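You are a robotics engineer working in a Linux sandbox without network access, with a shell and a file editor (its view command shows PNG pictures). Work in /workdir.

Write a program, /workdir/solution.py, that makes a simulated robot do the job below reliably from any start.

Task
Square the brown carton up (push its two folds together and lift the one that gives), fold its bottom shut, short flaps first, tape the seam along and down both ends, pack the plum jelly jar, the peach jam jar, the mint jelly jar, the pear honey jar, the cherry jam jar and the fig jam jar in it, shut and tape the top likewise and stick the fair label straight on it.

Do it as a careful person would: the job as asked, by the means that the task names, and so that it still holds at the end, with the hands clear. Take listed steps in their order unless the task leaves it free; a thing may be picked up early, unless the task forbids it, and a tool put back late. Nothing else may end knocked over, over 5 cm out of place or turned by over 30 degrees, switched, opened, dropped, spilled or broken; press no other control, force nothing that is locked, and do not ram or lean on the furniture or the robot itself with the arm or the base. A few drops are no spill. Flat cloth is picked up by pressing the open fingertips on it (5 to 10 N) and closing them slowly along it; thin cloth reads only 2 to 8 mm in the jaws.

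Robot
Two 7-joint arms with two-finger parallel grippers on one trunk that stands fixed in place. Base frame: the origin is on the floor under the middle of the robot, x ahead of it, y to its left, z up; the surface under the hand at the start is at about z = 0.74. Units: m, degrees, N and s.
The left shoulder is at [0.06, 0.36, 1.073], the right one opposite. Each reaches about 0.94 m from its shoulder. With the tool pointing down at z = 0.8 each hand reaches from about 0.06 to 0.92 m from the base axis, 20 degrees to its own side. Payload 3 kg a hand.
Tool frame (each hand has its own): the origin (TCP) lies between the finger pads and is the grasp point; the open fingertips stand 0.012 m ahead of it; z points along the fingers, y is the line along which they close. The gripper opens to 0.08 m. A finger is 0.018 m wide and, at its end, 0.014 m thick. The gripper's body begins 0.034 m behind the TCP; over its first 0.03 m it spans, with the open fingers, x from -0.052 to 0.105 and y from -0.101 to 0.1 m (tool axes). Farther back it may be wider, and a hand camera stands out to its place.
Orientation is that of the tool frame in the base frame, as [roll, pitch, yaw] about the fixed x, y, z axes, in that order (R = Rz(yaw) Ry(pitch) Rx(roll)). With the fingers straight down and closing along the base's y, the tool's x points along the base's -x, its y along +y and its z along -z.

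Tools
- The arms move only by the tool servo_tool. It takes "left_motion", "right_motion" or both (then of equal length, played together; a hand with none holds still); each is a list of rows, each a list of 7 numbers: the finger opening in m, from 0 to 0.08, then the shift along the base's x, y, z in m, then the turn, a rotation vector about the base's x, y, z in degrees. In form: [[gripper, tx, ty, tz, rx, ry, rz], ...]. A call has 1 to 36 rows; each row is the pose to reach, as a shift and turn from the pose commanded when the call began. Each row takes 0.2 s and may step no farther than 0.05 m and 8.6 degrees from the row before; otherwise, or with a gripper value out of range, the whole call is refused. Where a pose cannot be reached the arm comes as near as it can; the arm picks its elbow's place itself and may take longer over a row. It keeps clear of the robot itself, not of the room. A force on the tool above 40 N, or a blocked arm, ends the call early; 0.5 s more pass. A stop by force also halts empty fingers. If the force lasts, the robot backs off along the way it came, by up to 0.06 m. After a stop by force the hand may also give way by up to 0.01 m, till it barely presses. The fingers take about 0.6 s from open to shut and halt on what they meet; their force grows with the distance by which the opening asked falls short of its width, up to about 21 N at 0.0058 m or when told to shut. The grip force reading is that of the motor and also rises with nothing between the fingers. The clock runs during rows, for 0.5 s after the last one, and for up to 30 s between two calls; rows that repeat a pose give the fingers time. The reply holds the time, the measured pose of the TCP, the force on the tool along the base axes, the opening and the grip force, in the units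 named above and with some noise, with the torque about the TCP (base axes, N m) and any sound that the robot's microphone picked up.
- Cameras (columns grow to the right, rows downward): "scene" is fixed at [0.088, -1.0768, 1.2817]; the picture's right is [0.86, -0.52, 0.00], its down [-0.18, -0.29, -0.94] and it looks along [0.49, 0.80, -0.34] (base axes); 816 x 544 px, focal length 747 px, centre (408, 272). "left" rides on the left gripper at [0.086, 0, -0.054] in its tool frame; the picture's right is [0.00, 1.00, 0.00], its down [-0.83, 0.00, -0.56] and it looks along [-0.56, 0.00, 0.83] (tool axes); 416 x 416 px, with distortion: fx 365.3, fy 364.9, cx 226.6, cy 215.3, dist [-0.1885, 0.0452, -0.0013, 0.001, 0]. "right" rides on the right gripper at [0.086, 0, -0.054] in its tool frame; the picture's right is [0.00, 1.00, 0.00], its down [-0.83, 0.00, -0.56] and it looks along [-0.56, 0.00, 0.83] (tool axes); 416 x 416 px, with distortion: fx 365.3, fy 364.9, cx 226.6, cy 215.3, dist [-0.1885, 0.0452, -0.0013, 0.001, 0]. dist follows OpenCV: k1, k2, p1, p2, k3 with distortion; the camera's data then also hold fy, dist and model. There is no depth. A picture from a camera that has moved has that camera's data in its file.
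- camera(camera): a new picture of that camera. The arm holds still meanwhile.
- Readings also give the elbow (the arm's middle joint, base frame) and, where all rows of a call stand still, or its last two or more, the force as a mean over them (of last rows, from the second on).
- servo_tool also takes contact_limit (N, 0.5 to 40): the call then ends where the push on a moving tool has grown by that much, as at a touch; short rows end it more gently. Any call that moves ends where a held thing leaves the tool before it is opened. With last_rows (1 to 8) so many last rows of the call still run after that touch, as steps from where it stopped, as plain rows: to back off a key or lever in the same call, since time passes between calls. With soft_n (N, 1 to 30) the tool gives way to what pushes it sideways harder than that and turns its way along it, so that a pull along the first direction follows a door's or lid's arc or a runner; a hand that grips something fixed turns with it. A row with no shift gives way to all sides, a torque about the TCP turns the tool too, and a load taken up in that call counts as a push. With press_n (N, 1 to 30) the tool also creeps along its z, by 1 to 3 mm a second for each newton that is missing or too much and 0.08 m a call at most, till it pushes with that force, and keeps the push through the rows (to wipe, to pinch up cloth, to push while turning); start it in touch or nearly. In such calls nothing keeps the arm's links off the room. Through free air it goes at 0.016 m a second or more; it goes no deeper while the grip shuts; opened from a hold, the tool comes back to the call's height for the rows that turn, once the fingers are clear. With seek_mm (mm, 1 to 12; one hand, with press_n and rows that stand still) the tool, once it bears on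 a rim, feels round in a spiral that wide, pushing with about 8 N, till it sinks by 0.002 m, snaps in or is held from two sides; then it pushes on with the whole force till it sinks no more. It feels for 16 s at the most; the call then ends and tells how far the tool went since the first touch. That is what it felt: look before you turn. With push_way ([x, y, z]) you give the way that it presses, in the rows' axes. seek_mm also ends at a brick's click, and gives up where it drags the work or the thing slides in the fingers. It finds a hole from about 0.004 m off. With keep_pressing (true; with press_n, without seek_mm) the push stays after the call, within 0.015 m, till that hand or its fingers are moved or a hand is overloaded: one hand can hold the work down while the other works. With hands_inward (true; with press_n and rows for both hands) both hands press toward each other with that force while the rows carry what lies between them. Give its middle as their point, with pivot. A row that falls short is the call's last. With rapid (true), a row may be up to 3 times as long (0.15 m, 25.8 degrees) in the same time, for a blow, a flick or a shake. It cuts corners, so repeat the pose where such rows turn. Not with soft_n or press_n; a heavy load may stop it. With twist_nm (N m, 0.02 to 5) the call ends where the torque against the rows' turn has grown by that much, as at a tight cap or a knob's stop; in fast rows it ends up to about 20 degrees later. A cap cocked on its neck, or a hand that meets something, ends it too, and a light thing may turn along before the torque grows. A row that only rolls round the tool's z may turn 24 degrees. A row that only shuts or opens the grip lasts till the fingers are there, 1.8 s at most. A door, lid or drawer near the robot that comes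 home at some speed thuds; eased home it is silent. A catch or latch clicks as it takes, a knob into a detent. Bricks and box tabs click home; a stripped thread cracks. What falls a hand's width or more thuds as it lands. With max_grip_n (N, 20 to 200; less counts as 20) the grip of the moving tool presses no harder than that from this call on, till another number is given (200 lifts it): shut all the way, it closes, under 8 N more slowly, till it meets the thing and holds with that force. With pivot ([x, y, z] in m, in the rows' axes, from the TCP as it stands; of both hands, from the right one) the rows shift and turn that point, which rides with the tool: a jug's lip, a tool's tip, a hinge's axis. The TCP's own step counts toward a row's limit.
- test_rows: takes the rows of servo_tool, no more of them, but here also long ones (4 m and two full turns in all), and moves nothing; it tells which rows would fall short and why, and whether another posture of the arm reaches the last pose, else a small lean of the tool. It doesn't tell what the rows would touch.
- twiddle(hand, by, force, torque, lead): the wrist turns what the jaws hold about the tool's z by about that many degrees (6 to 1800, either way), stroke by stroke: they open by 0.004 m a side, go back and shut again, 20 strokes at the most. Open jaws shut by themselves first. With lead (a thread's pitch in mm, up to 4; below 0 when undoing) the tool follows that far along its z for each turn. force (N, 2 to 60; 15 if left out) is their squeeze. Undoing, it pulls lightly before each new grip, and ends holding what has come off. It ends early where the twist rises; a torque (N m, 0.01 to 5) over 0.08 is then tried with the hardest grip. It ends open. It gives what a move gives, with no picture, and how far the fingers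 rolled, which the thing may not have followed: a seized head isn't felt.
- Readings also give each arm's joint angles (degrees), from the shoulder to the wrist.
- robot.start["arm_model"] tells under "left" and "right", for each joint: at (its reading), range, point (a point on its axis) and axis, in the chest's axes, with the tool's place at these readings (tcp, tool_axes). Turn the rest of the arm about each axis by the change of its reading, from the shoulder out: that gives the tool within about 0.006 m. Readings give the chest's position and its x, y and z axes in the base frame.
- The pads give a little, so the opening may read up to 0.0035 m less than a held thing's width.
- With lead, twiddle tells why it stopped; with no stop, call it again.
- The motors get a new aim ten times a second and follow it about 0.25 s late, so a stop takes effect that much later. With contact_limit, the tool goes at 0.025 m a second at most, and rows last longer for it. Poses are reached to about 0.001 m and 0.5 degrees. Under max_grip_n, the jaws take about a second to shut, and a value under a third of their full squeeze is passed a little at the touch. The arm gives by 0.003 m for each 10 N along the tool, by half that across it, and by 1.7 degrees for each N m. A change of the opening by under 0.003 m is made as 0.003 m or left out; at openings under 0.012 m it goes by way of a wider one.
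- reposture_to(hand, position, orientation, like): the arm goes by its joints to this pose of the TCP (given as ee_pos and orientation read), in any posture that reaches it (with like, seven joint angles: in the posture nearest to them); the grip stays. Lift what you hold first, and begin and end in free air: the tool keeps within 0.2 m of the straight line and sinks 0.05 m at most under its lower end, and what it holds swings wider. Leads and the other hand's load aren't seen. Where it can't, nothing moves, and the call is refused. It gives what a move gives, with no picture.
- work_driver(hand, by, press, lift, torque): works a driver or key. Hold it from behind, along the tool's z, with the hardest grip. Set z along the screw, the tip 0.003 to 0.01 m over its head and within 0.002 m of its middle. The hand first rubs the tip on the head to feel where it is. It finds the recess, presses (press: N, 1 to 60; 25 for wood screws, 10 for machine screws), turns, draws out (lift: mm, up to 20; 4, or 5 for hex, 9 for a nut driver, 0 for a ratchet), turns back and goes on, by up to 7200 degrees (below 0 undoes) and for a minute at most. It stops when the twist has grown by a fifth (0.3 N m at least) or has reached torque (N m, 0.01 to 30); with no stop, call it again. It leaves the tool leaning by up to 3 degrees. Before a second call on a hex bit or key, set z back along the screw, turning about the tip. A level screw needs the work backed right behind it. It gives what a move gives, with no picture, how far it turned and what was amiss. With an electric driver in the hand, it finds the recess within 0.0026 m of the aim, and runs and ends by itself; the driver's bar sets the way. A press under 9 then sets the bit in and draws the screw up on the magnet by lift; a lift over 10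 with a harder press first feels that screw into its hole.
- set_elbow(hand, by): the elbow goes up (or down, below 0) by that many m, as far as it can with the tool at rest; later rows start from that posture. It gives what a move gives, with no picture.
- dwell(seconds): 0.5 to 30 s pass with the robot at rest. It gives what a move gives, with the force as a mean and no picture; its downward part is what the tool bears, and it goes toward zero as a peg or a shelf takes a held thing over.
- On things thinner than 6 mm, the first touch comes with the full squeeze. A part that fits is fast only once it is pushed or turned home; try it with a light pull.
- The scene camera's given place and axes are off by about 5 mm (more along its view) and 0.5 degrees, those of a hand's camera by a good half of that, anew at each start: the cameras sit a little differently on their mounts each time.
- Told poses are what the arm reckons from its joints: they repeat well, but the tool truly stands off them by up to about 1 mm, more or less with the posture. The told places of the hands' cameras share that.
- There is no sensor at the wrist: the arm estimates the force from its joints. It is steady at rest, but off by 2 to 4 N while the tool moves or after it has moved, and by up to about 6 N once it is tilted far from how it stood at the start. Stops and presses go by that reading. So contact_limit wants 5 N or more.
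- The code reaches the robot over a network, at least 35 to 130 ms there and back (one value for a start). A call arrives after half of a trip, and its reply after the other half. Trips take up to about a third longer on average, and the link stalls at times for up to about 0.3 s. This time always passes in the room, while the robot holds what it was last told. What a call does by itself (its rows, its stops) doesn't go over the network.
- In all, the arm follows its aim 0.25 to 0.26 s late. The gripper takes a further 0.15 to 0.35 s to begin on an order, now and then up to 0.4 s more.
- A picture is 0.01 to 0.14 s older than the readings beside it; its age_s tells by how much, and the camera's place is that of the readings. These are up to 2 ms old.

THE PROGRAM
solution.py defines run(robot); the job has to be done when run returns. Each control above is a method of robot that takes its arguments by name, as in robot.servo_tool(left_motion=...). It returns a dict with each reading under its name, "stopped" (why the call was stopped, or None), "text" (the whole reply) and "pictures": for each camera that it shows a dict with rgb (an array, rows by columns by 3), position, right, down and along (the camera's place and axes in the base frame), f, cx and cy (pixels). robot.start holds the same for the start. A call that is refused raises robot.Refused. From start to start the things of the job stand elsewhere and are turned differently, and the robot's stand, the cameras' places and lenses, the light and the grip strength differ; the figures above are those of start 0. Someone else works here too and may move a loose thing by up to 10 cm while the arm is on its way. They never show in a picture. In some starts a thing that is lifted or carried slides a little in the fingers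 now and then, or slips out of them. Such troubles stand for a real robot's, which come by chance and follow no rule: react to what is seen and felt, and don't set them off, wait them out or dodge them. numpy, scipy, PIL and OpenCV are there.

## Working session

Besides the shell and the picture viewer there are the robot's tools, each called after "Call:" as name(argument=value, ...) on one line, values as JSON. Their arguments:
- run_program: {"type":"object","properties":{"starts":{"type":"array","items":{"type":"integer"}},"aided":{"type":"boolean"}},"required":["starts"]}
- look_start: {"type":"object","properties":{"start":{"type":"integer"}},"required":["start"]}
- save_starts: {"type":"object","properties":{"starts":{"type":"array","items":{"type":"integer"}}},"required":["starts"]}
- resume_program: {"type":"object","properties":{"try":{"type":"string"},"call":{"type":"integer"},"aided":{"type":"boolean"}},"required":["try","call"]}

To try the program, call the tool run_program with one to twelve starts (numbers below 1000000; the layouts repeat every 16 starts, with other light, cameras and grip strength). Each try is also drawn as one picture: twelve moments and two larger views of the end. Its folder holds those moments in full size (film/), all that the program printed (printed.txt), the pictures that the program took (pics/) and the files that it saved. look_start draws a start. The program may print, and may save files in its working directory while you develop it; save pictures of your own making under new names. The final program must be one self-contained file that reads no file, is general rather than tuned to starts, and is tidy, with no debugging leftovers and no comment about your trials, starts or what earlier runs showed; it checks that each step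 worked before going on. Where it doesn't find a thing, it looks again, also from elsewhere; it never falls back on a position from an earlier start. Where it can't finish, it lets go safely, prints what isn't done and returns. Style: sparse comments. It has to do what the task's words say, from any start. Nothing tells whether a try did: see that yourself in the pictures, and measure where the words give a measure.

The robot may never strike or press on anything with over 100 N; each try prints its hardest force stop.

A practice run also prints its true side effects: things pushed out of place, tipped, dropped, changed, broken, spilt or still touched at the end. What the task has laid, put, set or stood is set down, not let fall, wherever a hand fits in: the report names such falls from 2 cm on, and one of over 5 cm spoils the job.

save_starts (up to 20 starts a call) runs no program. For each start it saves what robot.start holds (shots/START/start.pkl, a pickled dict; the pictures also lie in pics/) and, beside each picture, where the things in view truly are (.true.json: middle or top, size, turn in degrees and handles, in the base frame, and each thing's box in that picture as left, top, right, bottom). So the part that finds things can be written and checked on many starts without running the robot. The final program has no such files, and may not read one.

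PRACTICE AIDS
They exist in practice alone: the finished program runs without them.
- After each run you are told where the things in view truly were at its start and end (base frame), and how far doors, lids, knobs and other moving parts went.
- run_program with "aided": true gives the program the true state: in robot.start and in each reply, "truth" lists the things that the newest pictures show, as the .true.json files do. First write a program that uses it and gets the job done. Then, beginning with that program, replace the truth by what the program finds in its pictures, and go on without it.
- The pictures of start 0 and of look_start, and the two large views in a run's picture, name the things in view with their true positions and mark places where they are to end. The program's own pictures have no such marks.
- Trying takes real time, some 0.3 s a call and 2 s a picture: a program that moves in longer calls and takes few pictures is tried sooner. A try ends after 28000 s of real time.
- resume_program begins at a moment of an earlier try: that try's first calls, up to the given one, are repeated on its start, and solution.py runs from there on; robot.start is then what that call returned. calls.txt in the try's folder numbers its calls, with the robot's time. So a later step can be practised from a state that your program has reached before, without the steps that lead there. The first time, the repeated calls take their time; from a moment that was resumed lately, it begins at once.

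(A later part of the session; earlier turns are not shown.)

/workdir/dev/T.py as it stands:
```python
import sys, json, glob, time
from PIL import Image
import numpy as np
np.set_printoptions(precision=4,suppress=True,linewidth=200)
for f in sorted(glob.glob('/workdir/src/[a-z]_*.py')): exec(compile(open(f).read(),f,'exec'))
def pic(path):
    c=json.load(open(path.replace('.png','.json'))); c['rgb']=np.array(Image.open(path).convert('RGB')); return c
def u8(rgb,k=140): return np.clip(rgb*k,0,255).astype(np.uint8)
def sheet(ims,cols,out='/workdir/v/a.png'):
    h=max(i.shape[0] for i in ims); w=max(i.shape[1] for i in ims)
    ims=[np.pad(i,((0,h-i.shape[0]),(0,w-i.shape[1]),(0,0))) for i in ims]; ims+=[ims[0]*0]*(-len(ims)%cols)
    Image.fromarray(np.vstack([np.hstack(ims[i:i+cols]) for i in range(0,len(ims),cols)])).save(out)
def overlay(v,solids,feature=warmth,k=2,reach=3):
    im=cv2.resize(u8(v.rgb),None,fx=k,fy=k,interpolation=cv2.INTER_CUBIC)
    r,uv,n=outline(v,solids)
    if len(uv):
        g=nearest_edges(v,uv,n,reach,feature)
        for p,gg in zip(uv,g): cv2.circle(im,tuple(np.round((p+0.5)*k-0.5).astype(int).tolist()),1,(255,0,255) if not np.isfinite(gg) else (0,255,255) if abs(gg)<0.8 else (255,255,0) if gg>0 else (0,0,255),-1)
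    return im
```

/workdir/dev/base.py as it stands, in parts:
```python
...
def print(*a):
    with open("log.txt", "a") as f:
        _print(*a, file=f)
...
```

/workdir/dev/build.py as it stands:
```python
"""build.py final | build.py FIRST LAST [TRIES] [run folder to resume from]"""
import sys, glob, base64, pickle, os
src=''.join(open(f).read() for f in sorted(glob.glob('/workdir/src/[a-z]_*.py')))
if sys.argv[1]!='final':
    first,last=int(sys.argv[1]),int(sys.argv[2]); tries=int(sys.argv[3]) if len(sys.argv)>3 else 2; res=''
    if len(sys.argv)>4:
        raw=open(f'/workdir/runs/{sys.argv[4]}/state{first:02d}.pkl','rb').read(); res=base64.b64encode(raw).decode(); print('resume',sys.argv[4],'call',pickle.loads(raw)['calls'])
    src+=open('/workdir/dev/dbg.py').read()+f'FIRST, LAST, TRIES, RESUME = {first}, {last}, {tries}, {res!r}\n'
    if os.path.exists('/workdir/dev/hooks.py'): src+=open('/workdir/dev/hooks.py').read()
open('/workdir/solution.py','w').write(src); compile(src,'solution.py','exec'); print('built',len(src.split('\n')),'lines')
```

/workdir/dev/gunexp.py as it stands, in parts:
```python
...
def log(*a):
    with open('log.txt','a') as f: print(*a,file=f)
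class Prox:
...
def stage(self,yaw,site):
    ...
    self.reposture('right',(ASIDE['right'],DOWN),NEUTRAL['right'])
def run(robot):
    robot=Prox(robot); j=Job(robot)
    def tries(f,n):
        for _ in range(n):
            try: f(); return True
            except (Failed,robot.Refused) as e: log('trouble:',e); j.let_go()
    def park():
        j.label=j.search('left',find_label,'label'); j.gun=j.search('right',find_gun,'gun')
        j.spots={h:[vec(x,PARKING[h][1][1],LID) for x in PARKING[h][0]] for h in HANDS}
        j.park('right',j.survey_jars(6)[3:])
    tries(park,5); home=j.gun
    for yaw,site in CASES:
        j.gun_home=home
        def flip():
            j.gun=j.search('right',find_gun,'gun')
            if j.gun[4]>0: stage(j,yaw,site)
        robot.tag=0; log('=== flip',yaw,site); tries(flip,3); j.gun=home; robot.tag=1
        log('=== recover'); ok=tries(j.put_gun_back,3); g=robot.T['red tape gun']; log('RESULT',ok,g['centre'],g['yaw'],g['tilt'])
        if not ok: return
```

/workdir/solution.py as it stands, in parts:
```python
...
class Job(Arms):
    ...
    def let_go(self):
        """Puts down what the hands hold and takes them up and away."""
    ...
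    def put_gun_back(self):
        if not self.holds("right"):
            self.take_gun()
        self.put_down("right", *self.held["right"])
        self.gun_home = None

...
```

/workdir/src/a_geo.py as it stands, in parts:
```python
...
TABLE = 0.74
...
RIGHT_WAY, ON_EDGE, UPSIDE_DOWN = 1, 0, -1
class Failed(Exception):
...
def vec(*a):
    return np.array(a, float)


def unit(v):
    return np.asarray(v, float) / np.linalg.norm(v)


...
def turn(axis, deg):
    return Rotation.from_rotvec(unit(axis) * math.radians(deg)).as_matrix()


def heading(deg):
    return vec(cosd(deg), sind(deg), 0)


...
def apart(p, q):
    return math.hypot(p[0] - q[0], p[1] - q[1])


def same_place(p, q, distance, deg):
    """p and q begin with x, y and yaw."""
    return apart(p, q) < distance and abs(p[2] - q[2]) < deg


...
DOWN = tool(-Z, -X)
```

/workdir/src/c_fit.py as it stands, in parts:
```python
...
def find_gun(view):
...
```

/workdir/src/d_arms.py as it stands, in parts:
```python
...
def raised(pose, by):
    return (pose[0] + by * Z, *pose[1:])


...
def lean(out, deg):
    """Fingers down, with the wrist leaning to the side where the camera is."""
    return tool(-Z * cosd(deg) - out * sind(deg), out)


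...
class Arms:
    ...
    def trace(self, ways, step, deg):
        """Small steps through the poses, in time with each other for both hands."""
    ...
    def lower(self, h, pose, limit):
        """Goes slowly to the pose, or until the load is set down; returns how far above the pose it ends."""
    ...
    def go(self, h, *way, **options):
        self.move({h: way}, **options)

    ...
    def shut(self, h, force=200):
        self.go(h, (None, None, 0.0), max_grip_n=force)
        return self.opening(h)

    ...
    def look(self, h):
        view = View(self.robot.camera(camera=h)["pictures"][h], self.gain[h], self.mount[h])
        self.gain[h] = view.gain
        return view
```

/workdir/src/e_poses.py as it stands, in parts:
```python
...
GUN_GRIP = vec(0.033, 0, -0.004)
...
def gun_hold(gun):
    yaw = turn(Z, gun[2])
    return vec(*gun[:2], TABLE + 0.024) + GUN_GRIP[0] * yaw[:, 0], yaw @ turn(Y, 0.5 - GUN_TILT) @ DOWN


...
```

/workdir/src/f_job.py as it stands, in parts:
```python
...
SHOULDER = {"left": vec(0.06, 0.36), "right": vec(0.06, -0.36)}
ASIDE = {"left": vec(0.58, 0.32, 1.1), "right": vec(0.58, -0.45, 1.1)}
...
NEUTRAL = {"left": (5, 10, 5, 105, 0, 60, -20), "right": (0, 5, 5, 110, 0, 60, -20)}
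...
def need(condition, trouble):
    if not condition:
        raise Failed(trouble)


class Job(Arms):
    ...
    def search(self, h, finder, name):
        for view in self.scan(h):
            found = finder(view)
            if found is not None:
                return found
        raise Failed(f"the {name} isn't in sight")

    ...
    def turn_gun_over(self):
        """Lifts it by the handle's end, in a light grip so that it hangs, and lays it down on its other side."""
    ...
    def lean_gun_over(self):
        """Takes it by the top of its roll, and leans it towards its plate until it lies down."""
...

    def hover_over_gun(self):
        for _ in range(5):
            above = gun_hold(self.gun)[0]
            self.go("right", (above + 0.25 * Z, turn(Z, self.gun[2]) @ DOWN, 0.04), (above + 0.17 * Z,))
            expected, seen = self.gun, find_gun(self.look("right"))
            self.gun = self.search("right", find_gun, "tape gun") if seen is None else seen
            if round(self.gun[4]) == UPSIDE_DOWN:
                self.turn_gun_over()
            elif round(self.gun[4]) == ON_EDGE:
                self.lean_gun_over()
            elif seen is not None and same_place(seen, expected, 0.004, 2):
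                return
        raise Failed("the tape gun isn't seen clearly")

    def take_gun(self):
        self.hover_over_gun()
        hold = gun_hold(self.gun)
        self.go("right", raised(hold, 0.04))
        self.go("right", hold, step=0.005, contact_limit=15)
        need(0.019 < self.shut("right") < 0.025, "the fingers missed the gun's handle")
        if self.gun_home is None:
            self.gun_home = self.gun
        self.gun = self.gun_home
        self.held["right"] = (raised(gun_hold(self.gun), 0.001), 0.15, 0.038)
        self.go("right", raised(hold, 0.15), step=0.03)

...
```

View /workdir/v/a.png

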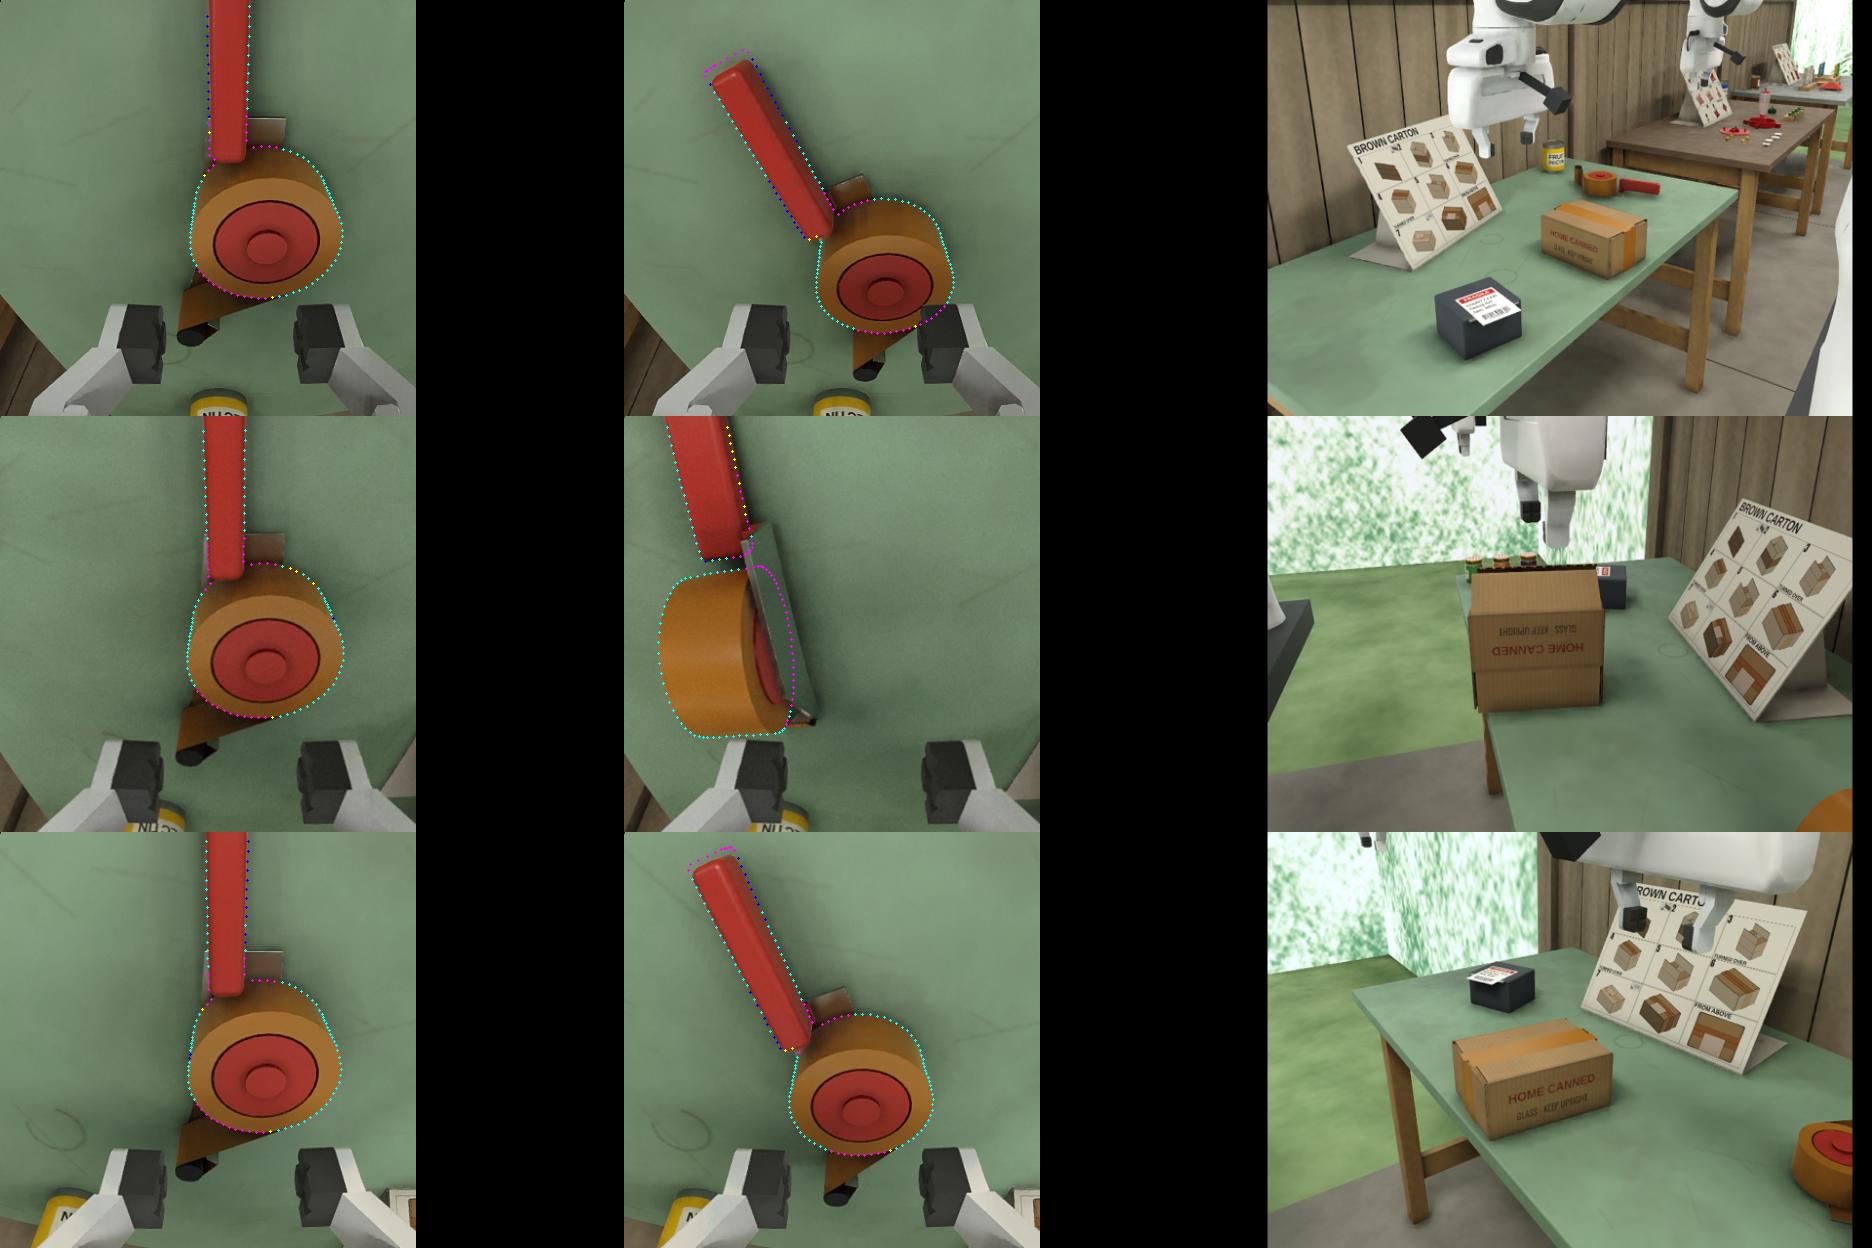

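```bash
cd /workdir && python - <<'E'
p='src/f_job.py'; s=open(p).read()
a=s.index('    def hover_over_gun(self):'); b=s.index('    def take_gun')
s=s[:a]+'''    def drag_gun(self, shift, tilt):
        """Slides it over the table by the handle's end."""
        ahead = heading(self.gun[2])
        hold = vec(*self.gun[:2], TABLE + 0.02) - 0.058 * ahead, lean(-ahead, tilt)
        self.go("right", (*raised(hold, 0.14), 0.052), raised(hold, 0.04))
        need(self.lower("right", hold, 12) < 0.008, "something is in the way")
        need(0.019 < self.shut("right") < 0.034, "the fingers missed the gun's handle")
        self.go("right", (hold[0] + vec(*shift, 0.001),), step=0.01, contact_limit=20)
        self.go("right", (None, None, 0.052))
        self.go("right", raised(self.aim["right"], 0.15))
        self.gun = self.gun + vec(*shift, 0, 0, 0)

    def hover_over_gun(self):
        """Finds it from close by, and first brings it within reach and the right way up where need be."""
        for _ in range(7):
            above = gun_hold(self.gun)[0]
            above -= max(apart(above, SHOULDER["right"]) - 0.765, 0) * X
            self.go("right", (above + 0.25 * Z, turn(Z, self.gun[2]) @ DOWN, 0.04), (above + 0.17 * Z,))
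            expected, seen = self.gun, find_gun(self.look("right"))
            self.gun = self.search("right", find_gun, "tape gun") if seen is None else seen
            way_up, ahead = round(self.gun[4]), heading(self.gun[2])[:2]
            out = self.gun[:2] + (GUN_GRIP[0] if way_up == RIGHT_WAY else 0.095) * ahead - SHOULDER["right"]
            reach, facing = np.linalg.norm(out), unit(out) @ ahead
            if reach > 0.775 + 0.04 * facing * (way_up == RIGHT_WAY):
                self.drag_gun(min(0.745 - reach, -0.03) * unit(out), 22 * facing)
            elif way_up == UPSIDE_DOWN:
                self.turn_gun_over()
            elif way_up == ON_EDGE:
                self.lean_gun_over()
            elif seen is not None and same_place(seen, expected, 0.004, 2):
                return
        raise Failed("the tape gun isn't seen clearly")

'''+s[b:]
open(p,'w').write(s)
E
sed -n 1,60p dev/kin.py; sed -n 1,30p dev/far.py
```

```text
import numpy as np, pickle, math
from scipy.spatial.transform import Rotation as Rot
S=pickle.load(open('/workdir/shots/0/start.pkl','rb'))
CH=np.array(S['chest position'])
def rod(a,t):
    K=np.array([[0,-a[2],a[1]],[a[2],0,-a[0]],[-a[1],a[0],0]])
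    return np.eye(3)+math.sin(t)*K+(1-math.cos(t))*K@K
class Arm:
    def __init__(s,h):
        m=S['arm_model'][h]; s.at=np.array(m['at']); s.rng=np.array(m['range']); s.pt=np.array(m['point'])+CH
        s.ax=np.array(m['axis']); s.ax/=np.linalg.norm(s.ax,axis=1)[:,None]; s.tcp=np.array(m['tcp'])+CH; s.R=Rot.from_matrix(np.array(m['tool_axes']).T).as_matrix()
    def fk(s,q,full=False):
        R=np.eye(3);t=np.zeros(3);P=[];A=[]
        for i in range(7):
            P.append(R@s.pt[i]+t);A.append(R@s.ax[i])
            Ri=rod(s.ax[i],math.radians(q[i]-s.at[i]))
            t=t+R@(s.pt[i]-Ri@s.pt[i]);R=R@Ri
        p=R@s.tcp+t;Rt=R@s.R
        return (p,Rt,np.array(P),np.array(A)) if full else (p,Rt)
    def ik(s,p,R,q0=None,it=100,margin=4,centre=0.0):
        q=np.array(s.at if q0 is None else q0,float)
        lo,hi=s.rng[:,0]+margin,s.rng[:,1]-margin
        lo[3]=28
        for _ in range(it):
            pp,RR,P,A=s.fk(q,True)
            e=np.r_[p-pp,0.2*Rot.from_matrix(R@RR.T).as_rotvec()]
            if np.linalg.norm(e)<1e-4: break
            J=np.vstack([np.cross(A,pp-P).T,0.2*A.T])
            w=np.ones(7)
            for k in range(3):
                Jw=J*w
                dq=w*(Jw.T@np.linalg.solve(Jw@Jw.T+1e-4*np.eye(6),e))
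                bad=((q<=lo+1e-6)&(dq<0))|((q>=hi-1e-6)&(dq>0))
                if not bad.any(): break
                w[bad]=0
            dq=np.degrees(dq); dq*=min(1,15/max(1e-9,np.abs(dq).max()))
            q=np.clip(q+dq,lo,hi)
        return q,np.linalg.norm(e)
    def best(s,p,R,n=25,seed=0):
        rs=np.random.RandomState(seed);out=[]
        for k in range(n):
            q0=s.at+rs.randn(7)*np.array([30,20,40,20,70,40,90])*(k>0)
            q,e=s.ik(p,R,np.clip(q0,s.rng[:,0]+5,s.rng[:,1]-5))
            if e<5e-4: out.append((min((q-s.rng[:,0]).min(),(s.rng[:,1]-q).min()),q))
        out.sort(key=lambda a:-a[0]); return out
ARM={h:Arm(h) for h in ('left','right')}
"""far.py RUN... : force steps at the far wall until the rip"""
import sys,re,glob
for pat in sys.argv[1:]:
  for d in sorted(glob.glob('/workdir/runs/'+pat+'*')):
    L=open(d+'/log.txt').read().split('\n'); out=[]; cur=None; prev=None
    for l in L:
        m=re.match(r'#\d+ \d+s (\w+):\d+\S* \| r \[([^]]*)\] F\[([^]]*)\] o([\d.]+)',l)
        if m:
            x=float(m.group(2).split(',')[0]); F=[int(a) for a in m.group(3).split(',')]
            if m.group(1)=='press_until' and x>0.7:
                if cur is None: cur=[]; out.append(cur); base=prev
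                cur.append('%d%s'%(F[0]-base,"'"*int(max(0,float(m.group(4))-0.0219)/0.0006)))
            elif cur is not None and cur[-1][0]!='|': cur.append('|')
            else: cur=None
            prev=F[0]
        elif 'heard' in l and cur is not None: cur[-1]+='R'*l.count('rip')
    print(d[-11:],'   '.join(' '.join(c) for c in out))
```

```bash
cd /workdir && cat > dev/tdrag.py <<'E'
exec(open('/workdir/dev/T.py').read())
sys.path.insert(0,'dev'); from kin import ARM
import collections
A=ARM['right']
class Stub(Job):
    def __init__(s,true,home):
        s.true=true; s.gun=s.gun_home=home; s.held={}; s.aim={'right':(ASIDE['right'],DOWN)}; s.grip={'right':0.08}; s.did=[]
        s.q=A.ik(*s.aim['right'],NEUTRAL['right'])[0]
    def move(s,ways,step=0.045,deg=8,**o):
        for p,R,g in s.trace(ways,0.06,15)['right']:
            s.q,e=A.ik(p,R,s.q,it=30,margin=1)
            if e>0.002:
                f=sys._getframe(2); f=f.f_back if f.f_code.co_name in('lower','shut') else f
                raise Failed('%s:%d'%(f.f_code.co_name,f.f_lineno))
            s.aim['right']=(p,R); s.grip['right']=g
    def look(s,h): return s
    def search(s,*a): s.go('right',(vec(0.6,-0.35,1.16),DOWN)); return s.true
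    def shut(s,h,force=200): return 0.05 if sys._getframe(1).f_code.co_name=='lean_gun_over' else 0.022
    def drag_gun(s,shift,tilt): Job.drag_gun(s,shift,tilt); s.true=s.gun; s.did.append('d')
    def lean_gun_over(s): s.true=vec(0.665,-0.527,-2,0.054,1); Job.lean_gun_over(s); s.did.append('l')
    def turn_gun_over(s): s.true=vec(0.62,-0.447,-40,0.054,1); Job.turn_gun_over(s); s.did.append('t')
def find_gun(v): return v.true
def one(t):
    j=Stub(vec(*t),vec(0.76,-0.51,0,0.054,1))
    try: j.take_gun(); return 'ok '+''.join(j.did)
    except Failed as e: return 'FAIL '+''.join(j.did)+' '+str(e)
for t in ((0.81,-0.5546,9.3,0.053,1),(0.834,-0.583,36.2,0.053,1),(0.753,-0.594,5,0.054,0),(0.7777,-0.5438,16.8,0.054,1),(0.7685,-0.507,-1.6,0.054,1),(0.7607,-0.498,-15,0.054,1),(0.94,-0.55,97,0.054,1)): print(t,one(t))
rs=np.random.RandomState(int(sys.argv[1])); C=collections.Counter()
for k in range(110):
    t=(round(rs.normal(0.74,0.07),3),round(rs.normal(-0.52,0.06),3),round(rs.normal(5,40)),0.054,int(rs.choice([1,1,0,-1])))
    r=one(t); C[r]+=1
    if 'FAIL' in r: print(t,r)
print(C)
E
timeout 200 python dev/tdrag.py 0 & timeout 200 python dev/tdrag.py 1 | tail -n +8; wait
```

```text
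(0.81, -0.5546, 9.3, 0.053, 1) ok 
(0.834, -0.583, 36.2, 0.053, 1) ok d
(0.753, -0.594, 5, 0.054, 0) ok dl
(0.7777, -0.5438, 16.8, 0.054, 1) ok 
(0.7685, -0.507, -1.6, 0.054, 1) ok 
(0.7607, -0.498, -15, 0.054, 1) ok 
(0.94, -0.55, 97, 0.054, 1) FAIL  drag_gun:517
(0.897, -0.605, 66, 0.054, -1) FAIL  drag_gun:517
(0.829, -0.55, 107, 0.054, 1) FAIL  drag_gun:518
Counter({'ok ': 50, 'ok t': 20, 'ok dt': 13, 'ok dl': 12, 'ok l': 8, 'ok d': 5, 'FAIL  drag_gun:517': 1, 'FAIL  drag_gun:518': 1})
(0.887, -0.654, 75, 0.054, -1) FAIL  drag_gun:517
(0.912, -0.539, -68, 0.054, 0) FAIL  drag_gun:517
(0.895, -0.61, 47, 0.054, 0) FAIL  drag_gun:517
(0.952, -0.471, 31, 0.054, 0) FAIL  drag_gun:517
Counter({'ok ': 49, 'ok t': 17, 'ok dl': 16, 'ok l': 12, 'ok dt': 9, 'FAIL  drag_gun:517': 4, 'ok d': 3})
```

```bash
cd /workdir && python dev/build.py final && cp solution.py keep/sol_100.py && python - <<'E'
s=open('solution.py').read().replace('def run(robot):','def full(robot):')
g=open('dev/gunexp.py').read(); g=g[:g.index('def run(robot)')]
g+='''
def run(robot):
    robot=Prox(robot); j=Job(robot); home=vec(0.765,-0.51,0.47,0.054,1)
    for name,to in (('edge',(0.755,-0.59)),('right',(0.812,-0.555)),('right2',(0.855,-0.58)),('flip',(0.78,-0.56))):
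        robot.tag=0; log('=== stage',name)
        try:
            j.gun=j.search('right',find_gun,'gun')
            if name=='flip':
                stage(j,20,(0.55,-0.56)); j.gun=j.search('right',find_gun,'gun')
            j.drag_gun(vec(*to)-j.gun[:2],20)
        except (Failed,robot.Refused) as e: log('stage trouble:',e); j.let_go()
        robot.tag=1; j.gun=j.gun_home=home
        for _ in range(2):
            try: j.put_gun_back(); break
            except (Failed,robot.Refused) as e: log('trouble:',e); j.let_go()
        g=robot.T['red tape gun']; log('RESULT',g['centre'],g['yaw'],g['tilt'])
'''
open('solution.py','w').write(s+g); compile(s+g,'s','exec')
E
```

```text
built 1577 lines
```

Call:
resume_program(try="096_start212", call=270, aided=true)

```text
start 212: the program ran to its end; ended at 817 s after 174 calls; force stops 0; side effects: none; picture: runs/100_start212/film.png
truly, at the start (base frame, m): brown carton middle [0.756, -0.048, 0.742], turned -83.0 degrees; plum jelly jar middle [0.643, 0.13, 0.772], turned -72.0 degrees; brown carton inside top [0.717, -0.053, 0.816], turned -83.0 degrees; peach jam jar middle [0.735, 0.136, 0.772], turned -49.0 degrees; mint jelly jar middle [0.846, 0.131, 0.772], turned -64.0 degrees; pear honey jar middle [0.632, -0.333, 0.772], turned -85.0 degrees; cherry jam jar middle [0.734, -0.339, 0.772], turned -129.0 degrees; fig jam jar middle [0.84, -0.372, 0.772], turned -98.0 degrees; fair label middle [0.774, 0.278, 0.815], turned -71.0 degrees; brown carton back bottom flap middle [0.692, -0.202, 0.751], turned to 0.0 degrees (shut 90.0, open 0.0); brown carton right bottom flap middle [0.7, -0.234, 0.744], turned to -0.0 degrees (shut 90.0, open 0.0); brown carton front bottom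 flap middle [0.674, -0.058, 0.742], turned to 0.0 degrees (shut 90.0, open 0.0); brown carton left bottom flap middle [0.674, -0.025, 0.748], turned to 0.0 degrees (shut 90.0, open 0.0); brown carton back wall middle [0.774, -0.191, 0.751], turned to 178.0 degrees (shut 90.0, open 0.0); label feeder middle [0.805, 0.289, 0.777], turned -71.0 degrees; brown carton left wall middle [0.752, -0.015, 0.748], turned to 2.0 degrees (shut 90.0, open 0.0)
truly, at the end (base frame, m): brown carton middle [0.648, -0.168, 0.859], turned -10.0 degrees; plum jelly jar middle [0.763, 0.556, 0.772], turned -56.0 degrees; peach jam jar middle [0.683, 0.556, 0.772], turned -34.0 degrees; mint jelly jar middle [0.602, 0.556, 0.772], turned -64.0 degrees; pear honey jar middle [0.745, -0.756, 0.772], turned -84.0 degrees; cherry jam jar middle [0.671, -0.756, 0.772], turned -129.0 degrees; fig jam jar middle [0.595, -0.755, 0.772], turned -99.0 degrees; fair label middle [0.774, 0.278, 0.815], turned -71.0 degrees; red tape gun middle [0.834, -0.494, 0.769], turned 0.0 degrees; label feeder middle [0.805, 0.289, 0.777], turned -71.0 degrees; brown carton front bottom flap middle [0.653, -0.139, 0.927], turned to 53.3 degrees (shut 90.0, open 0.0); fruit pectin tin middle [1.18, -0.62, 0.79], turned -121.0 degrees; brown carton back bottom flap middle [0.676, -0.052, 0.927], turned to 53.3 degrees (shut 90.0, open 0.0); brown carton back wall middle [0.681, -0.023, 0.859], turned to 92.7 degrees (shut 90.0, open 0.0)
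truly, parts that move: brown carton back bottom flap turns from 90 (shut) to 0 (open) degrees: 0 at the start, 0 to 53.3 on the way, 53.3 at the end; brown carton right bottom flap turns from 90 (shut) to 0 (open) degrees: -0 at the start, -0 to 93.5 on the way, 93.5 at the end; brown carton front bottom flap turns from 90 (shut) to 0 (open) degrees: 0 at the start, 0 to 53.3 on the way, 53.3 at the end; brown carton left bottom flap turns from 90 (shut) to 0 (open) degrees: 0 at the start, 0 to 92.5 on the way, 92.5 at the end; brown carton back wall turns from 90 (shut) to 0 (open) degrees: 178 at the start, 92.7 to 178 on the way, 92.7 at the end; brown carton left wall turns from 90 (shut) to 0 (open) degrees: 2 at the start, 2 to 87.3 on the way, 87.3 at the end; brown carton front top flap turns from 90 (shut) to 0 (open) degrees: 1.4 at the start, 1.4 to 1.4 on the way, 1.4 at the end; brown carton left top flap turns from 90 (shut) to 0 (open) degrees: 0.1 at the start, 0.1 to 0.1 on the way, 0.1 at the end
```

```bash
cd /workdir && cp keep/sol_100.py solution.py; sed -E 's/\[[-0-9. ]+\] (0\.0[0-9]+ )/\1/' runs/100*/log.txt | cut -c1-150
```

```text
=== stage edge
  #9 [ 0.797 -0.51   0.935] [-0. -0.  1.] 0.0399 0.2 m45/4 ([0.811, -0.555, 0.786], 32.0, 90) 
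  #11 [ 0.703 -0.622  0.801] [ 0. -1. -1.] 0.0519 0.1 m55/2 ([0.811, -0.555, 0.786], 32.0, 90) 
  #12 [ 0.702 -0.62   0.76 ] [ 1. -0. -0.] 0.0519 0.1 m50/2 ([0.811, -0.555, 0.786], 32.0, 90) 
  #13 [ 0.702 -0.62   0.761] [ 0. -0.  0.] 0.034 44.8 m50/2 ([0.81, -0.554, 0.786], 32.0, 90) 
trouble: the fingers missed the gun's handle
  #15 [ 0.691 -0.627  0.808] [ 0. -1. -1.] 0.0488 0.0 m57/2 ([0.81, -0.554, 0.786], 32.0, 90) 
  #16 [ 0.691 -0.628  1.059] [-1. -1. -2.] 0.0488 0.1 m70/4 ([0.81, -0.554, 0.786], 32.0, 90) 
  #22 [ 0.781 -0.572  0.934] [-0.  0.  1.] 0.0399 0.0 m45/4 ([0.81, -0.554, 0.786], 32.0, 90) 
  #24 [ 0.702 -0.619  0.8  ] [ 0. -1.  0.] 0.0519 0.2 m55/2 ([0.81, -0.554, 0.786], 32.0, 90) 
  #25 [ 0.702 -0.619  0.76 ] [ 1. -1.  0.] 0.0519 0.1 m50/2 ([0.81, -0.554, 0.786], 32.0, 90) 
  #26 [ 0.702 -0.619  0.761] [ 0. -0.  1.] 0.0338 44.9 m50/2 ([0.81, -0.553, 0.786], 31.0, 90) 
  #27 [ 0.656 -0.607  0.761] [ 1. -1. -0.] 0.0338 45.1 m54/6 ([0.764, -0.542, 0.786], 31.0, 90) 
  #28 [ 0.656 -0.607  0.761] [-0. -1. -1.] 0.0519 0.0 m54/6 ([0.765, -0.542, 0.786], 31.0, 90) 
  #29 [ 0.655 -0.607  0.912] [ 1. -2. -1.] 0.0519 0.1 m61/4 ([0.765, -0.542, 0.786], 31.0, 90) 
  #30 [ 0.734 -0.56   0.934] [ 1. -0.  1.] 0.0399 0.0 m63/4 ([0.765, -0.542, 0.786], 31.0, 90) 
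  #32 [ 0.787 -0.526  0.879] [ 0. -0.  2.] 0.08 0.1 m49/4 ([0.765, -0.542, 0.786], 31.0, 90) 
  #33 [ 0.787 -0.526  0.833] [0. 0. 1.] 0.08 0.2 m46/2 ([0.765, -0.542, 0.786], 31.0, 90) 
  #34 [ 0.787 -0.526  0.834] [0. 0. 3.] 0.05 44.9 m46/2 ([0.764, -0.541, 0.786], 31.0, 90) 
  #35 [ 0.761 -0.568  0.84 ] [ 0. -0.  3.] 0.05 44.9 m50/2 ([0.734, -0.569, 0.786], 0.0, 90) 
  #36 [ 0.761 -0.49   0.826] [-0.  1. -1.] 0.05 45.1 m43/2 ([0.733, -0.53, 0.79], 5.0, 42) 
  #37 [ 0.761 -0.49   0.826] [-0.  1.  2.] 0.08 0.5 m43/2 ([0.734, -0.524, 0.785], 6.0, 33) 
  #38 [ 0.76  -0.449  0.863] [-1.  0.  2.] 0.08 0.1 m47/2 ([0.739, -0.517, 0.769], 9.0, 0) 
  #39 [ 0.58  -0.449  1.1  ] [1. 0. 1.] 0.08 0.1 m54/4 ([0.739, -0.517, 0.769], 9.0, 0) 
  #40 [ 0.601 -0.35   1.161] [-0. -0. -0.] 0.08 0.0 m64/4 None 
  #42 [ 0.707 -0.536  0.933] [ 1. -0. -0.] 0.0399 0.2 m66/2 ([0.739, -0.517, 0.769], 9.0, 0) 
  #44 [ 0.707 -0.538  0.805] [ 0. -1.  0.] 0.0399 0.0 m56/6 ([0.739, -0.517, 0.769], 9.0, 0) 
  #45 [ 0.706 -0.537  0.764] [ 1. -1.  0.] 0.0399 0.1 m53/6 ([0.739, -0.517, 0.769], 9.0, 0) 
  #46 [ 0.706 -0.537  0.764] [-2. -1.  2.] 0.022 44.8 m53/6 ([0.739, -0.515, 0.769], 9.0, 0) 
  #47 [ 0.706 -0.537  0.914] [ 0. -1. -5.] 0.022 44.9 m64/4 ([0.738, -0.515, 0.918], 9.0, 1) 
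  #48 [ 0.798 -0.509  0.798] [ 1. -1. -5.] 0.022 44.3 m45/2 ([0.833, -0.493, 0.803], 0.0, 0) 
  #49 [ 0.798 -0.51   0.765] [ 1. -2. -4.] 0.022 44.6 m41/2 ([0.834, -0.493, 0.77], 0.0, 0) 
  #50 [ 0.798 -0.51   0.765] [ 0. -2. -1.] 0.038 0.1 m41/2 ([0.834, -0.493, 0.769], 0.0, 0) 
  #51 [ 0.798 -0.509  0.79 ] [-0. -0. -1.] 0.038 0.1 m44/2 ([0.834, -0.493, 0.769], 0.0, 0) 
  #52 [ 0.798 -0.51   0.915] [ 0. -0. -0.] 0.038 0.0 m57/2 ([0.834, -0.493, 0.769], 0.0, 0) 
RESULT [0.834, -0.493, 0.769] 0.0 0
=== stage right
  #61 [ 0.798 -0.51   0.935] [0. 0. 1.] 0.0401 0.1 m44/4 ([0.88, -0.538, 0.769], 1.0, 0) 
  #63 [ 0.802 -0.552  0.935] [0. 0. 1.] 0.0401 0.1 m37/4 ([0.88, -0.538, 0.769], 1.0, 0) 
  #65 [ 0.844 -0.552  0.804] [-0. -1. -0.] 0.0401 0.1 m35/2 ([0.88, -0.538, 0.769], 1.0, 0) 
  #66 [ 0.844 -0.552  0.764] [-1. -1.  2.] 0.0401 0.2 m30/2 ([0.88, -0.538, 0.769], 1.0, 0) 
  #67 [ 0.844 -0.552  0.764] [-2. -1.  1.] 0.022 45.4 m30/2 ([0.88, -0.535, 0.769], 1.0, 0) 
  #68 [ 0.844 -0.552  0.913] [-0. -1. -6.] 0.022 45.3 m43/4 ([0.88, -0.535, 0.918], 1.0, 0) 
  #69 [ 0.798 -0.509  0.798] [-0. -1. -4.] 0.022 45.2 m45/2 ([0.834, -0.493, 0.803], 0.0, 0) 
  #70 [ 0.799 -0.51   0.765] [-0. -2. -4.] 0.022 44.9 m41/2 ([0.835, -0.493, 0.77], 0.0, 0) 
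  #71 [ 0.799 -0.51   0.765] [-0. -1. -1.] 0.038 0.1 m41/2 ([0.835, -0.493, 0.769], 0.0, 0) 
  #72 [ 0.798 -0.509  0.79 ] [-1. -1. -1.] 0.038 0.1 m44/2 ([0.835, -0.493, 0.769], 0.0, 0) 
  #73 [ 0.798 -0.509  0.914] [-1. -1. -1.] 0.038 0.0 m56/2 ([0.835, -0.493, 0.769], 0.0, 0) 
RESULT [0.835, -0.493, 0.769] 0.0 0
=== stage right2
  #82 [ 0.798 -0.509  0.934] [ 0. -0.  1.] 0.0401 0.0 m43/4 ([0.924, -0.563, 0.769], 0.0, 0) 
  #84 [ 0.6  -0.35  1.16] [-0. -0. -0.] 0.08 0.1 m64/4 None 
  #86 [ 0.798 -0.576  0.8  ] [-1. -1. -2.] 0.0521 0.0 m44/2 ([0.924, -0.563, 0.769], 0.0, 0) 
  #87 [ 0.798 -0.576  0.76 ] [-0. -1.  0.] 0.0521 0.1 m39/2 ([0.924, -0.563, 0.769], 0.0, 0) 
  #88 [ 0.798 -0.576  0.76 ] [ 1. -1. -1.] 0.022 44.7 m39/2 ([0.924, -0.56, 0.769], 0.0, 0) 
  #89 [ 0.69  -0.548  0.76 ] [ 0. -2. -2.] 0.022 44.7 m44/6 ([0.816, -0.532, 0.769], 0.0, 0) 
  #90 [ 0.69  -0.548  0.761] [ 1. -2. -1.] 0.0521 0.0 m43/6 ([0.816, -0.532, 0.769], 0.0, 0) 
  #91 [ 0.689 -0.549  0.911] [ 0. -1. -1.] 0.0521 0.0 m55/6 ([0.816, -0.532, 0.769], 0.0, 0) 
  #92 [ 0.781 -0.548  0.934] [ 0. -0.  1.] 0.0401 0.1 m47/4 ([0.816, -0.532, 0.769], 0.0, 0) 
  #94 [ 0.779 -0.548  0.804] [-0. -1. -1.] 0.0401 0.1 m47/2 ([0.816, -0.532, 0.769], 0.0, 0) 
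  #95 [ 0.78  -0.548  0.764] [ 1. -1.  0.] 0.0401 0.1 m42/2 ([0.816, -0.532, 0.769], 0.0, 0) 
  #96 [ 0.78  -0.547  0.764] [ 1. -1. -1.] 0.022 44.6 m42/2 ([0.815, -0.531, 0.769], 0.0, 0) 
  #97 [ 0.78  -0.547  0.914] [-1. -0. -6.] 0.022 45.2 m58/2 ([0.816, -0.53, 0.919], 1.0, 1) 
  #98 [ 0.799 -0.51   0.798] [-0. -0. -4.] 0.022 45.2 m45/2 ([0.834, -0.493, 0.804], 1.0, 0) 
  #99 [ 0.798 -0.509  0.765] [-0. -1. -3.] 0.022 45.0 m41/2 ([0.834, -0.492, 0.77], 1.0, 0) 
  #100 [ 0.799 -0.509  0.765] [-0. -1.  0.] 0.038 0.1 m41/2 ([0.834, -0.493, 0.769], 0.0, 0) 
  #101 [ 0.798 -0.509  0.79 ] [-1. -1.  0.] 0.038 0.1 m44/2 ([0.834, -0.493, 0.769], 0.0, 0) 
  #102 [ 0.798 -0.51   0.915] [-0. -1. -1.] 0.038 0.0 m57/2 ([0.834, -0.493, 0.769], 0.0, 0) 
RESULT [0.834, -0.493, 0.769] 0.0 0
=== stage flip
  #123 [ 0.798 -0.51   0.934] [1. 0. 1.] 0.0401 0.0 m44/4 ([0.848, -0.553, 0.767], 17.0, 175) 
  #125 [ 0.723 -0.569  0.8  ] [-1. -2. -0.] 0.0521 0.0 m55/2 ([0.848, -0.554, 0.767], 17.0, 176) 
  #126 [ 0.723 -0.568  0.76 ] [-0. -2. -1.] 0.0521 0.1 m51/2 ([0.847, -0.551, 0.768], 17.0, 174) 
  #127 [ 0.723 -0.568  0.76 ] [-0. -2. -1.] 0.022 45.0 m51/2 ([0.847, -0.553, 0.767], 15.0, 176) 
  #128 [ 0.642 -0.552  0.762] [ 2. -1. -2.] 0.022 45.0 m44/6 ([0.767, -0.536, 0.768], 16.0, 177) 
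  #129 [ 0.642 -0.552  0.762] [ 1. -2. -2.] 0.0521 0.1 m44/6 ([0.766, -0.536, 0.767], 16.0, 176) 
  #130 [ 0.642 -0.552  0.911] [ 1. -1. -2.] 0.0521 0.1 m50/4 ([0.766, -0.534, 0.767], 16.0, 176) 
  #131 [ 0.731 -0.528  0.933] [ 0.  0. -0.] 0.0401 0.0 m64/2 ([0.766, -0.534, 0.767], 16.0, 176) 
  #133 [ 0.6  -0.35  1.16] [1. 0. 0.] 0.08 0.1 m64/4 None 
  #135 [ 0.633 -0.544  0.803] [ 1.  0. -0.] 0.05 0.1 m59/4 ([0.764, -0.531, 0.767], 15.0, 175) 
  #136 [ 0.634 -0.544  0.762] [1. 0. 1.] 0.05 0.1 m59/2 ([0.764, -0.532, 0.767], 15.0, 176) 
  #137 [ 0.633 -0.544  0.762] [1. 0. 1.] 0.022 16.8 m59/2 ([0.763, -0.531, 0.767], 14.0, 176) 
  #138 [ 0.729 -0.521  1.072] [ 0.  1. -5.] 0.022 17.4 m57/4 ([0.76, -0.532, 0.938], 15.0, 104) 
  #139 [ 0.769 -0.575  1.058] [-0. -1. -3.] 0.022 17.4 m49/6 ([0.814, -0.592, 0.924], -41.0, 74) 
  #140 [ 0.56 -0.4   0.78] [-2. -0.  0.] 0.022 17.6 m33/4 ([0.681, -0.48, 0.773], -40.0, 2) 
  #141 [ 0.56 -0.4   0.77] [-2. -1.  5.] 0.022 17.3 m33/6 ([0.681, -0.48, 0.769], -40.0, 0) 
  #142 [ 0.56  -0.4    0.771] [ 0. -0. -0.] 0.05 0.0 m34/6 ([0.681, -0.48, 0.769], -40.0, 0) 
  #143 [ 0.58  -0.449  1.1  ] [ 0.  0. -0.] 0.05 0.0 m54/4 ([0.681, -0.48, 0.769], -40.0, 0) 
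  #144 [ 0.6  -0.35  1.16] [-0. -1. -0.] 0.08 0.0 m64/4 ([0.681, -0.48, 0.769], -40.0, 0) 
  #146 [ 0.644 -0.467  0.935] [ 1. -1.  2.] 0.0481 0.1 m57/4 ([0.681, -0.48, 0.769], -40.0, 0) 
  #148 [ 0.644 -0.468  0.804] [-1. -1.  0.] 0.0401 0.0 m43/6 ([0.681, -0.48, 0.769], -40.0, 0) 
  #149 [ 0.643 -0.468  0.764] [-0. -2.  0.] 0.0401 0.1 m39/6 ([0.681, -0.48, 0.769], -40.0, 0) 
  #150 [ 0.643 -0.468  0.764] [-0. -1. -0.] 0.022 45.4 m39/6 ([0.682, -0.479, 0.769], -40.0, 0) 
  #151 [ 0.643 -0.468  0.872] [-1. -1. -1.] [ 0.18 -0.1  -0.07] 0.0 34.9 m46/4 ([0.655, -0.499, 0.769], -24.0, 0) stopped in row 5 (right hand): the h
trouble: stopped in row 5 (right hand): the held thing left the tool; the commanded pose is now the measured one
  #153 [ 0.633 -0.46   0.92 ] [ 0. -2. -1.] 0.015 0.0 m44/4 ([0.655, -0.499, 0.769], -24.0, 0) 
  #154 [ 0.633 -0.46   1.08 ] [-0. -2.  1.] 0.015 0.2 m52/4 ([0.655, -0.499, 0.769], -24.0, 0) 
  #160 [ 0.799 -0.51   0.934] [ 0. -0. -0.] 0.0401 0.1 m44/4 ([0.655, -0.499, 0.769], -24.0, 0) 
  #162 [ 0.6   -0.351  1.16 ] [ 0. -2. -0.] 0.08 0.0 m63/4 ([0.655, -0.499, 0.769], -24.0, 0) 
  #164 [ 0.616 -0.498  0.934] [0. 0. 1.] 0.0401 0.1 m52/4 ([0.655, -0.499, 0.769], -24.0, 0) 
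  #166 [ 0.616 -0.499  0.804] [-0.  0. -0.] 0.0401 0.0 m38/6 ([0.655, -0.499, 0.769], -24.0, 0) 
  #167 [ 0.616 -0.499  0.764] [-0. -0.  0.] 0.0401 0.1 m34/6 ([0.655, -0.499, 0.769], -24.0, 0) 
  #168 [ 0.615 -0.499  0.764] [-0. -0. -0.] 0.022 45.4 m34/6 ([0.655, -0.498, 0.769], -24.0, 0) 
  #169 [ 0.615 -0.498  0.914] [-0. -0. -6.] 0.022 45.5 m41/4 ([0.655, -0.498, 0.918], -24.0, 0) 
  #170 [ 0.799 -0.51   0.799] [-2. -1. -4.] 0.022 45.1 m47/2 ([0.835, -0.494, 0.804], 0.0, 0) 
  #171 [ 0.798 -0.51   0.764] [ 0. -2. -3.] 0.022 45.0 m43/2 ([0.834, -0.494, 0.769], 0.0, 0) 
  #172 [ 0.798 -0.51   0.764] [-0. -2.  2.] 0.038 0.0 m43/2 ([0.834, -0.494, 0.769], 0.0, 0) 
  #173 [ 0.798 -0.51   0.79 ] [-0. -0. -3.] 0.038 0.1 m46/2 ([0.834, -0.494, 0.769], 0.0, 0) 
  #174 [ 0.798 -0.51   0.915] [-0. -1. -1.] 0.038 0.2 m60/2 ([0.834, -0.494, 0.769], 0.0, 0) 
RESULT [0.834, -0.494, 0.769] 0.0 0
```

```bash
cd /workdir && sed -i 's/need(0.019 < self.shut("right") < 0.034,/need(0.019 < self.shut("right") < 0.038,/' src/f_job.py && python dev/build.py final && cp solution.py keep/sol_101.py && rm -rf keep/src_101 && cp -r src keep/src_101 && diff keep/sol_100.py solution.py
```

```text
built 1577 lines
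1340c1340
<         need(0.019 < self.shut("right") < 0.034, "the fingers missed the gun's handle")
---
>         need(0.019 < self.shut("right") < 0.038, "the fingers missed the gun's handle")
```

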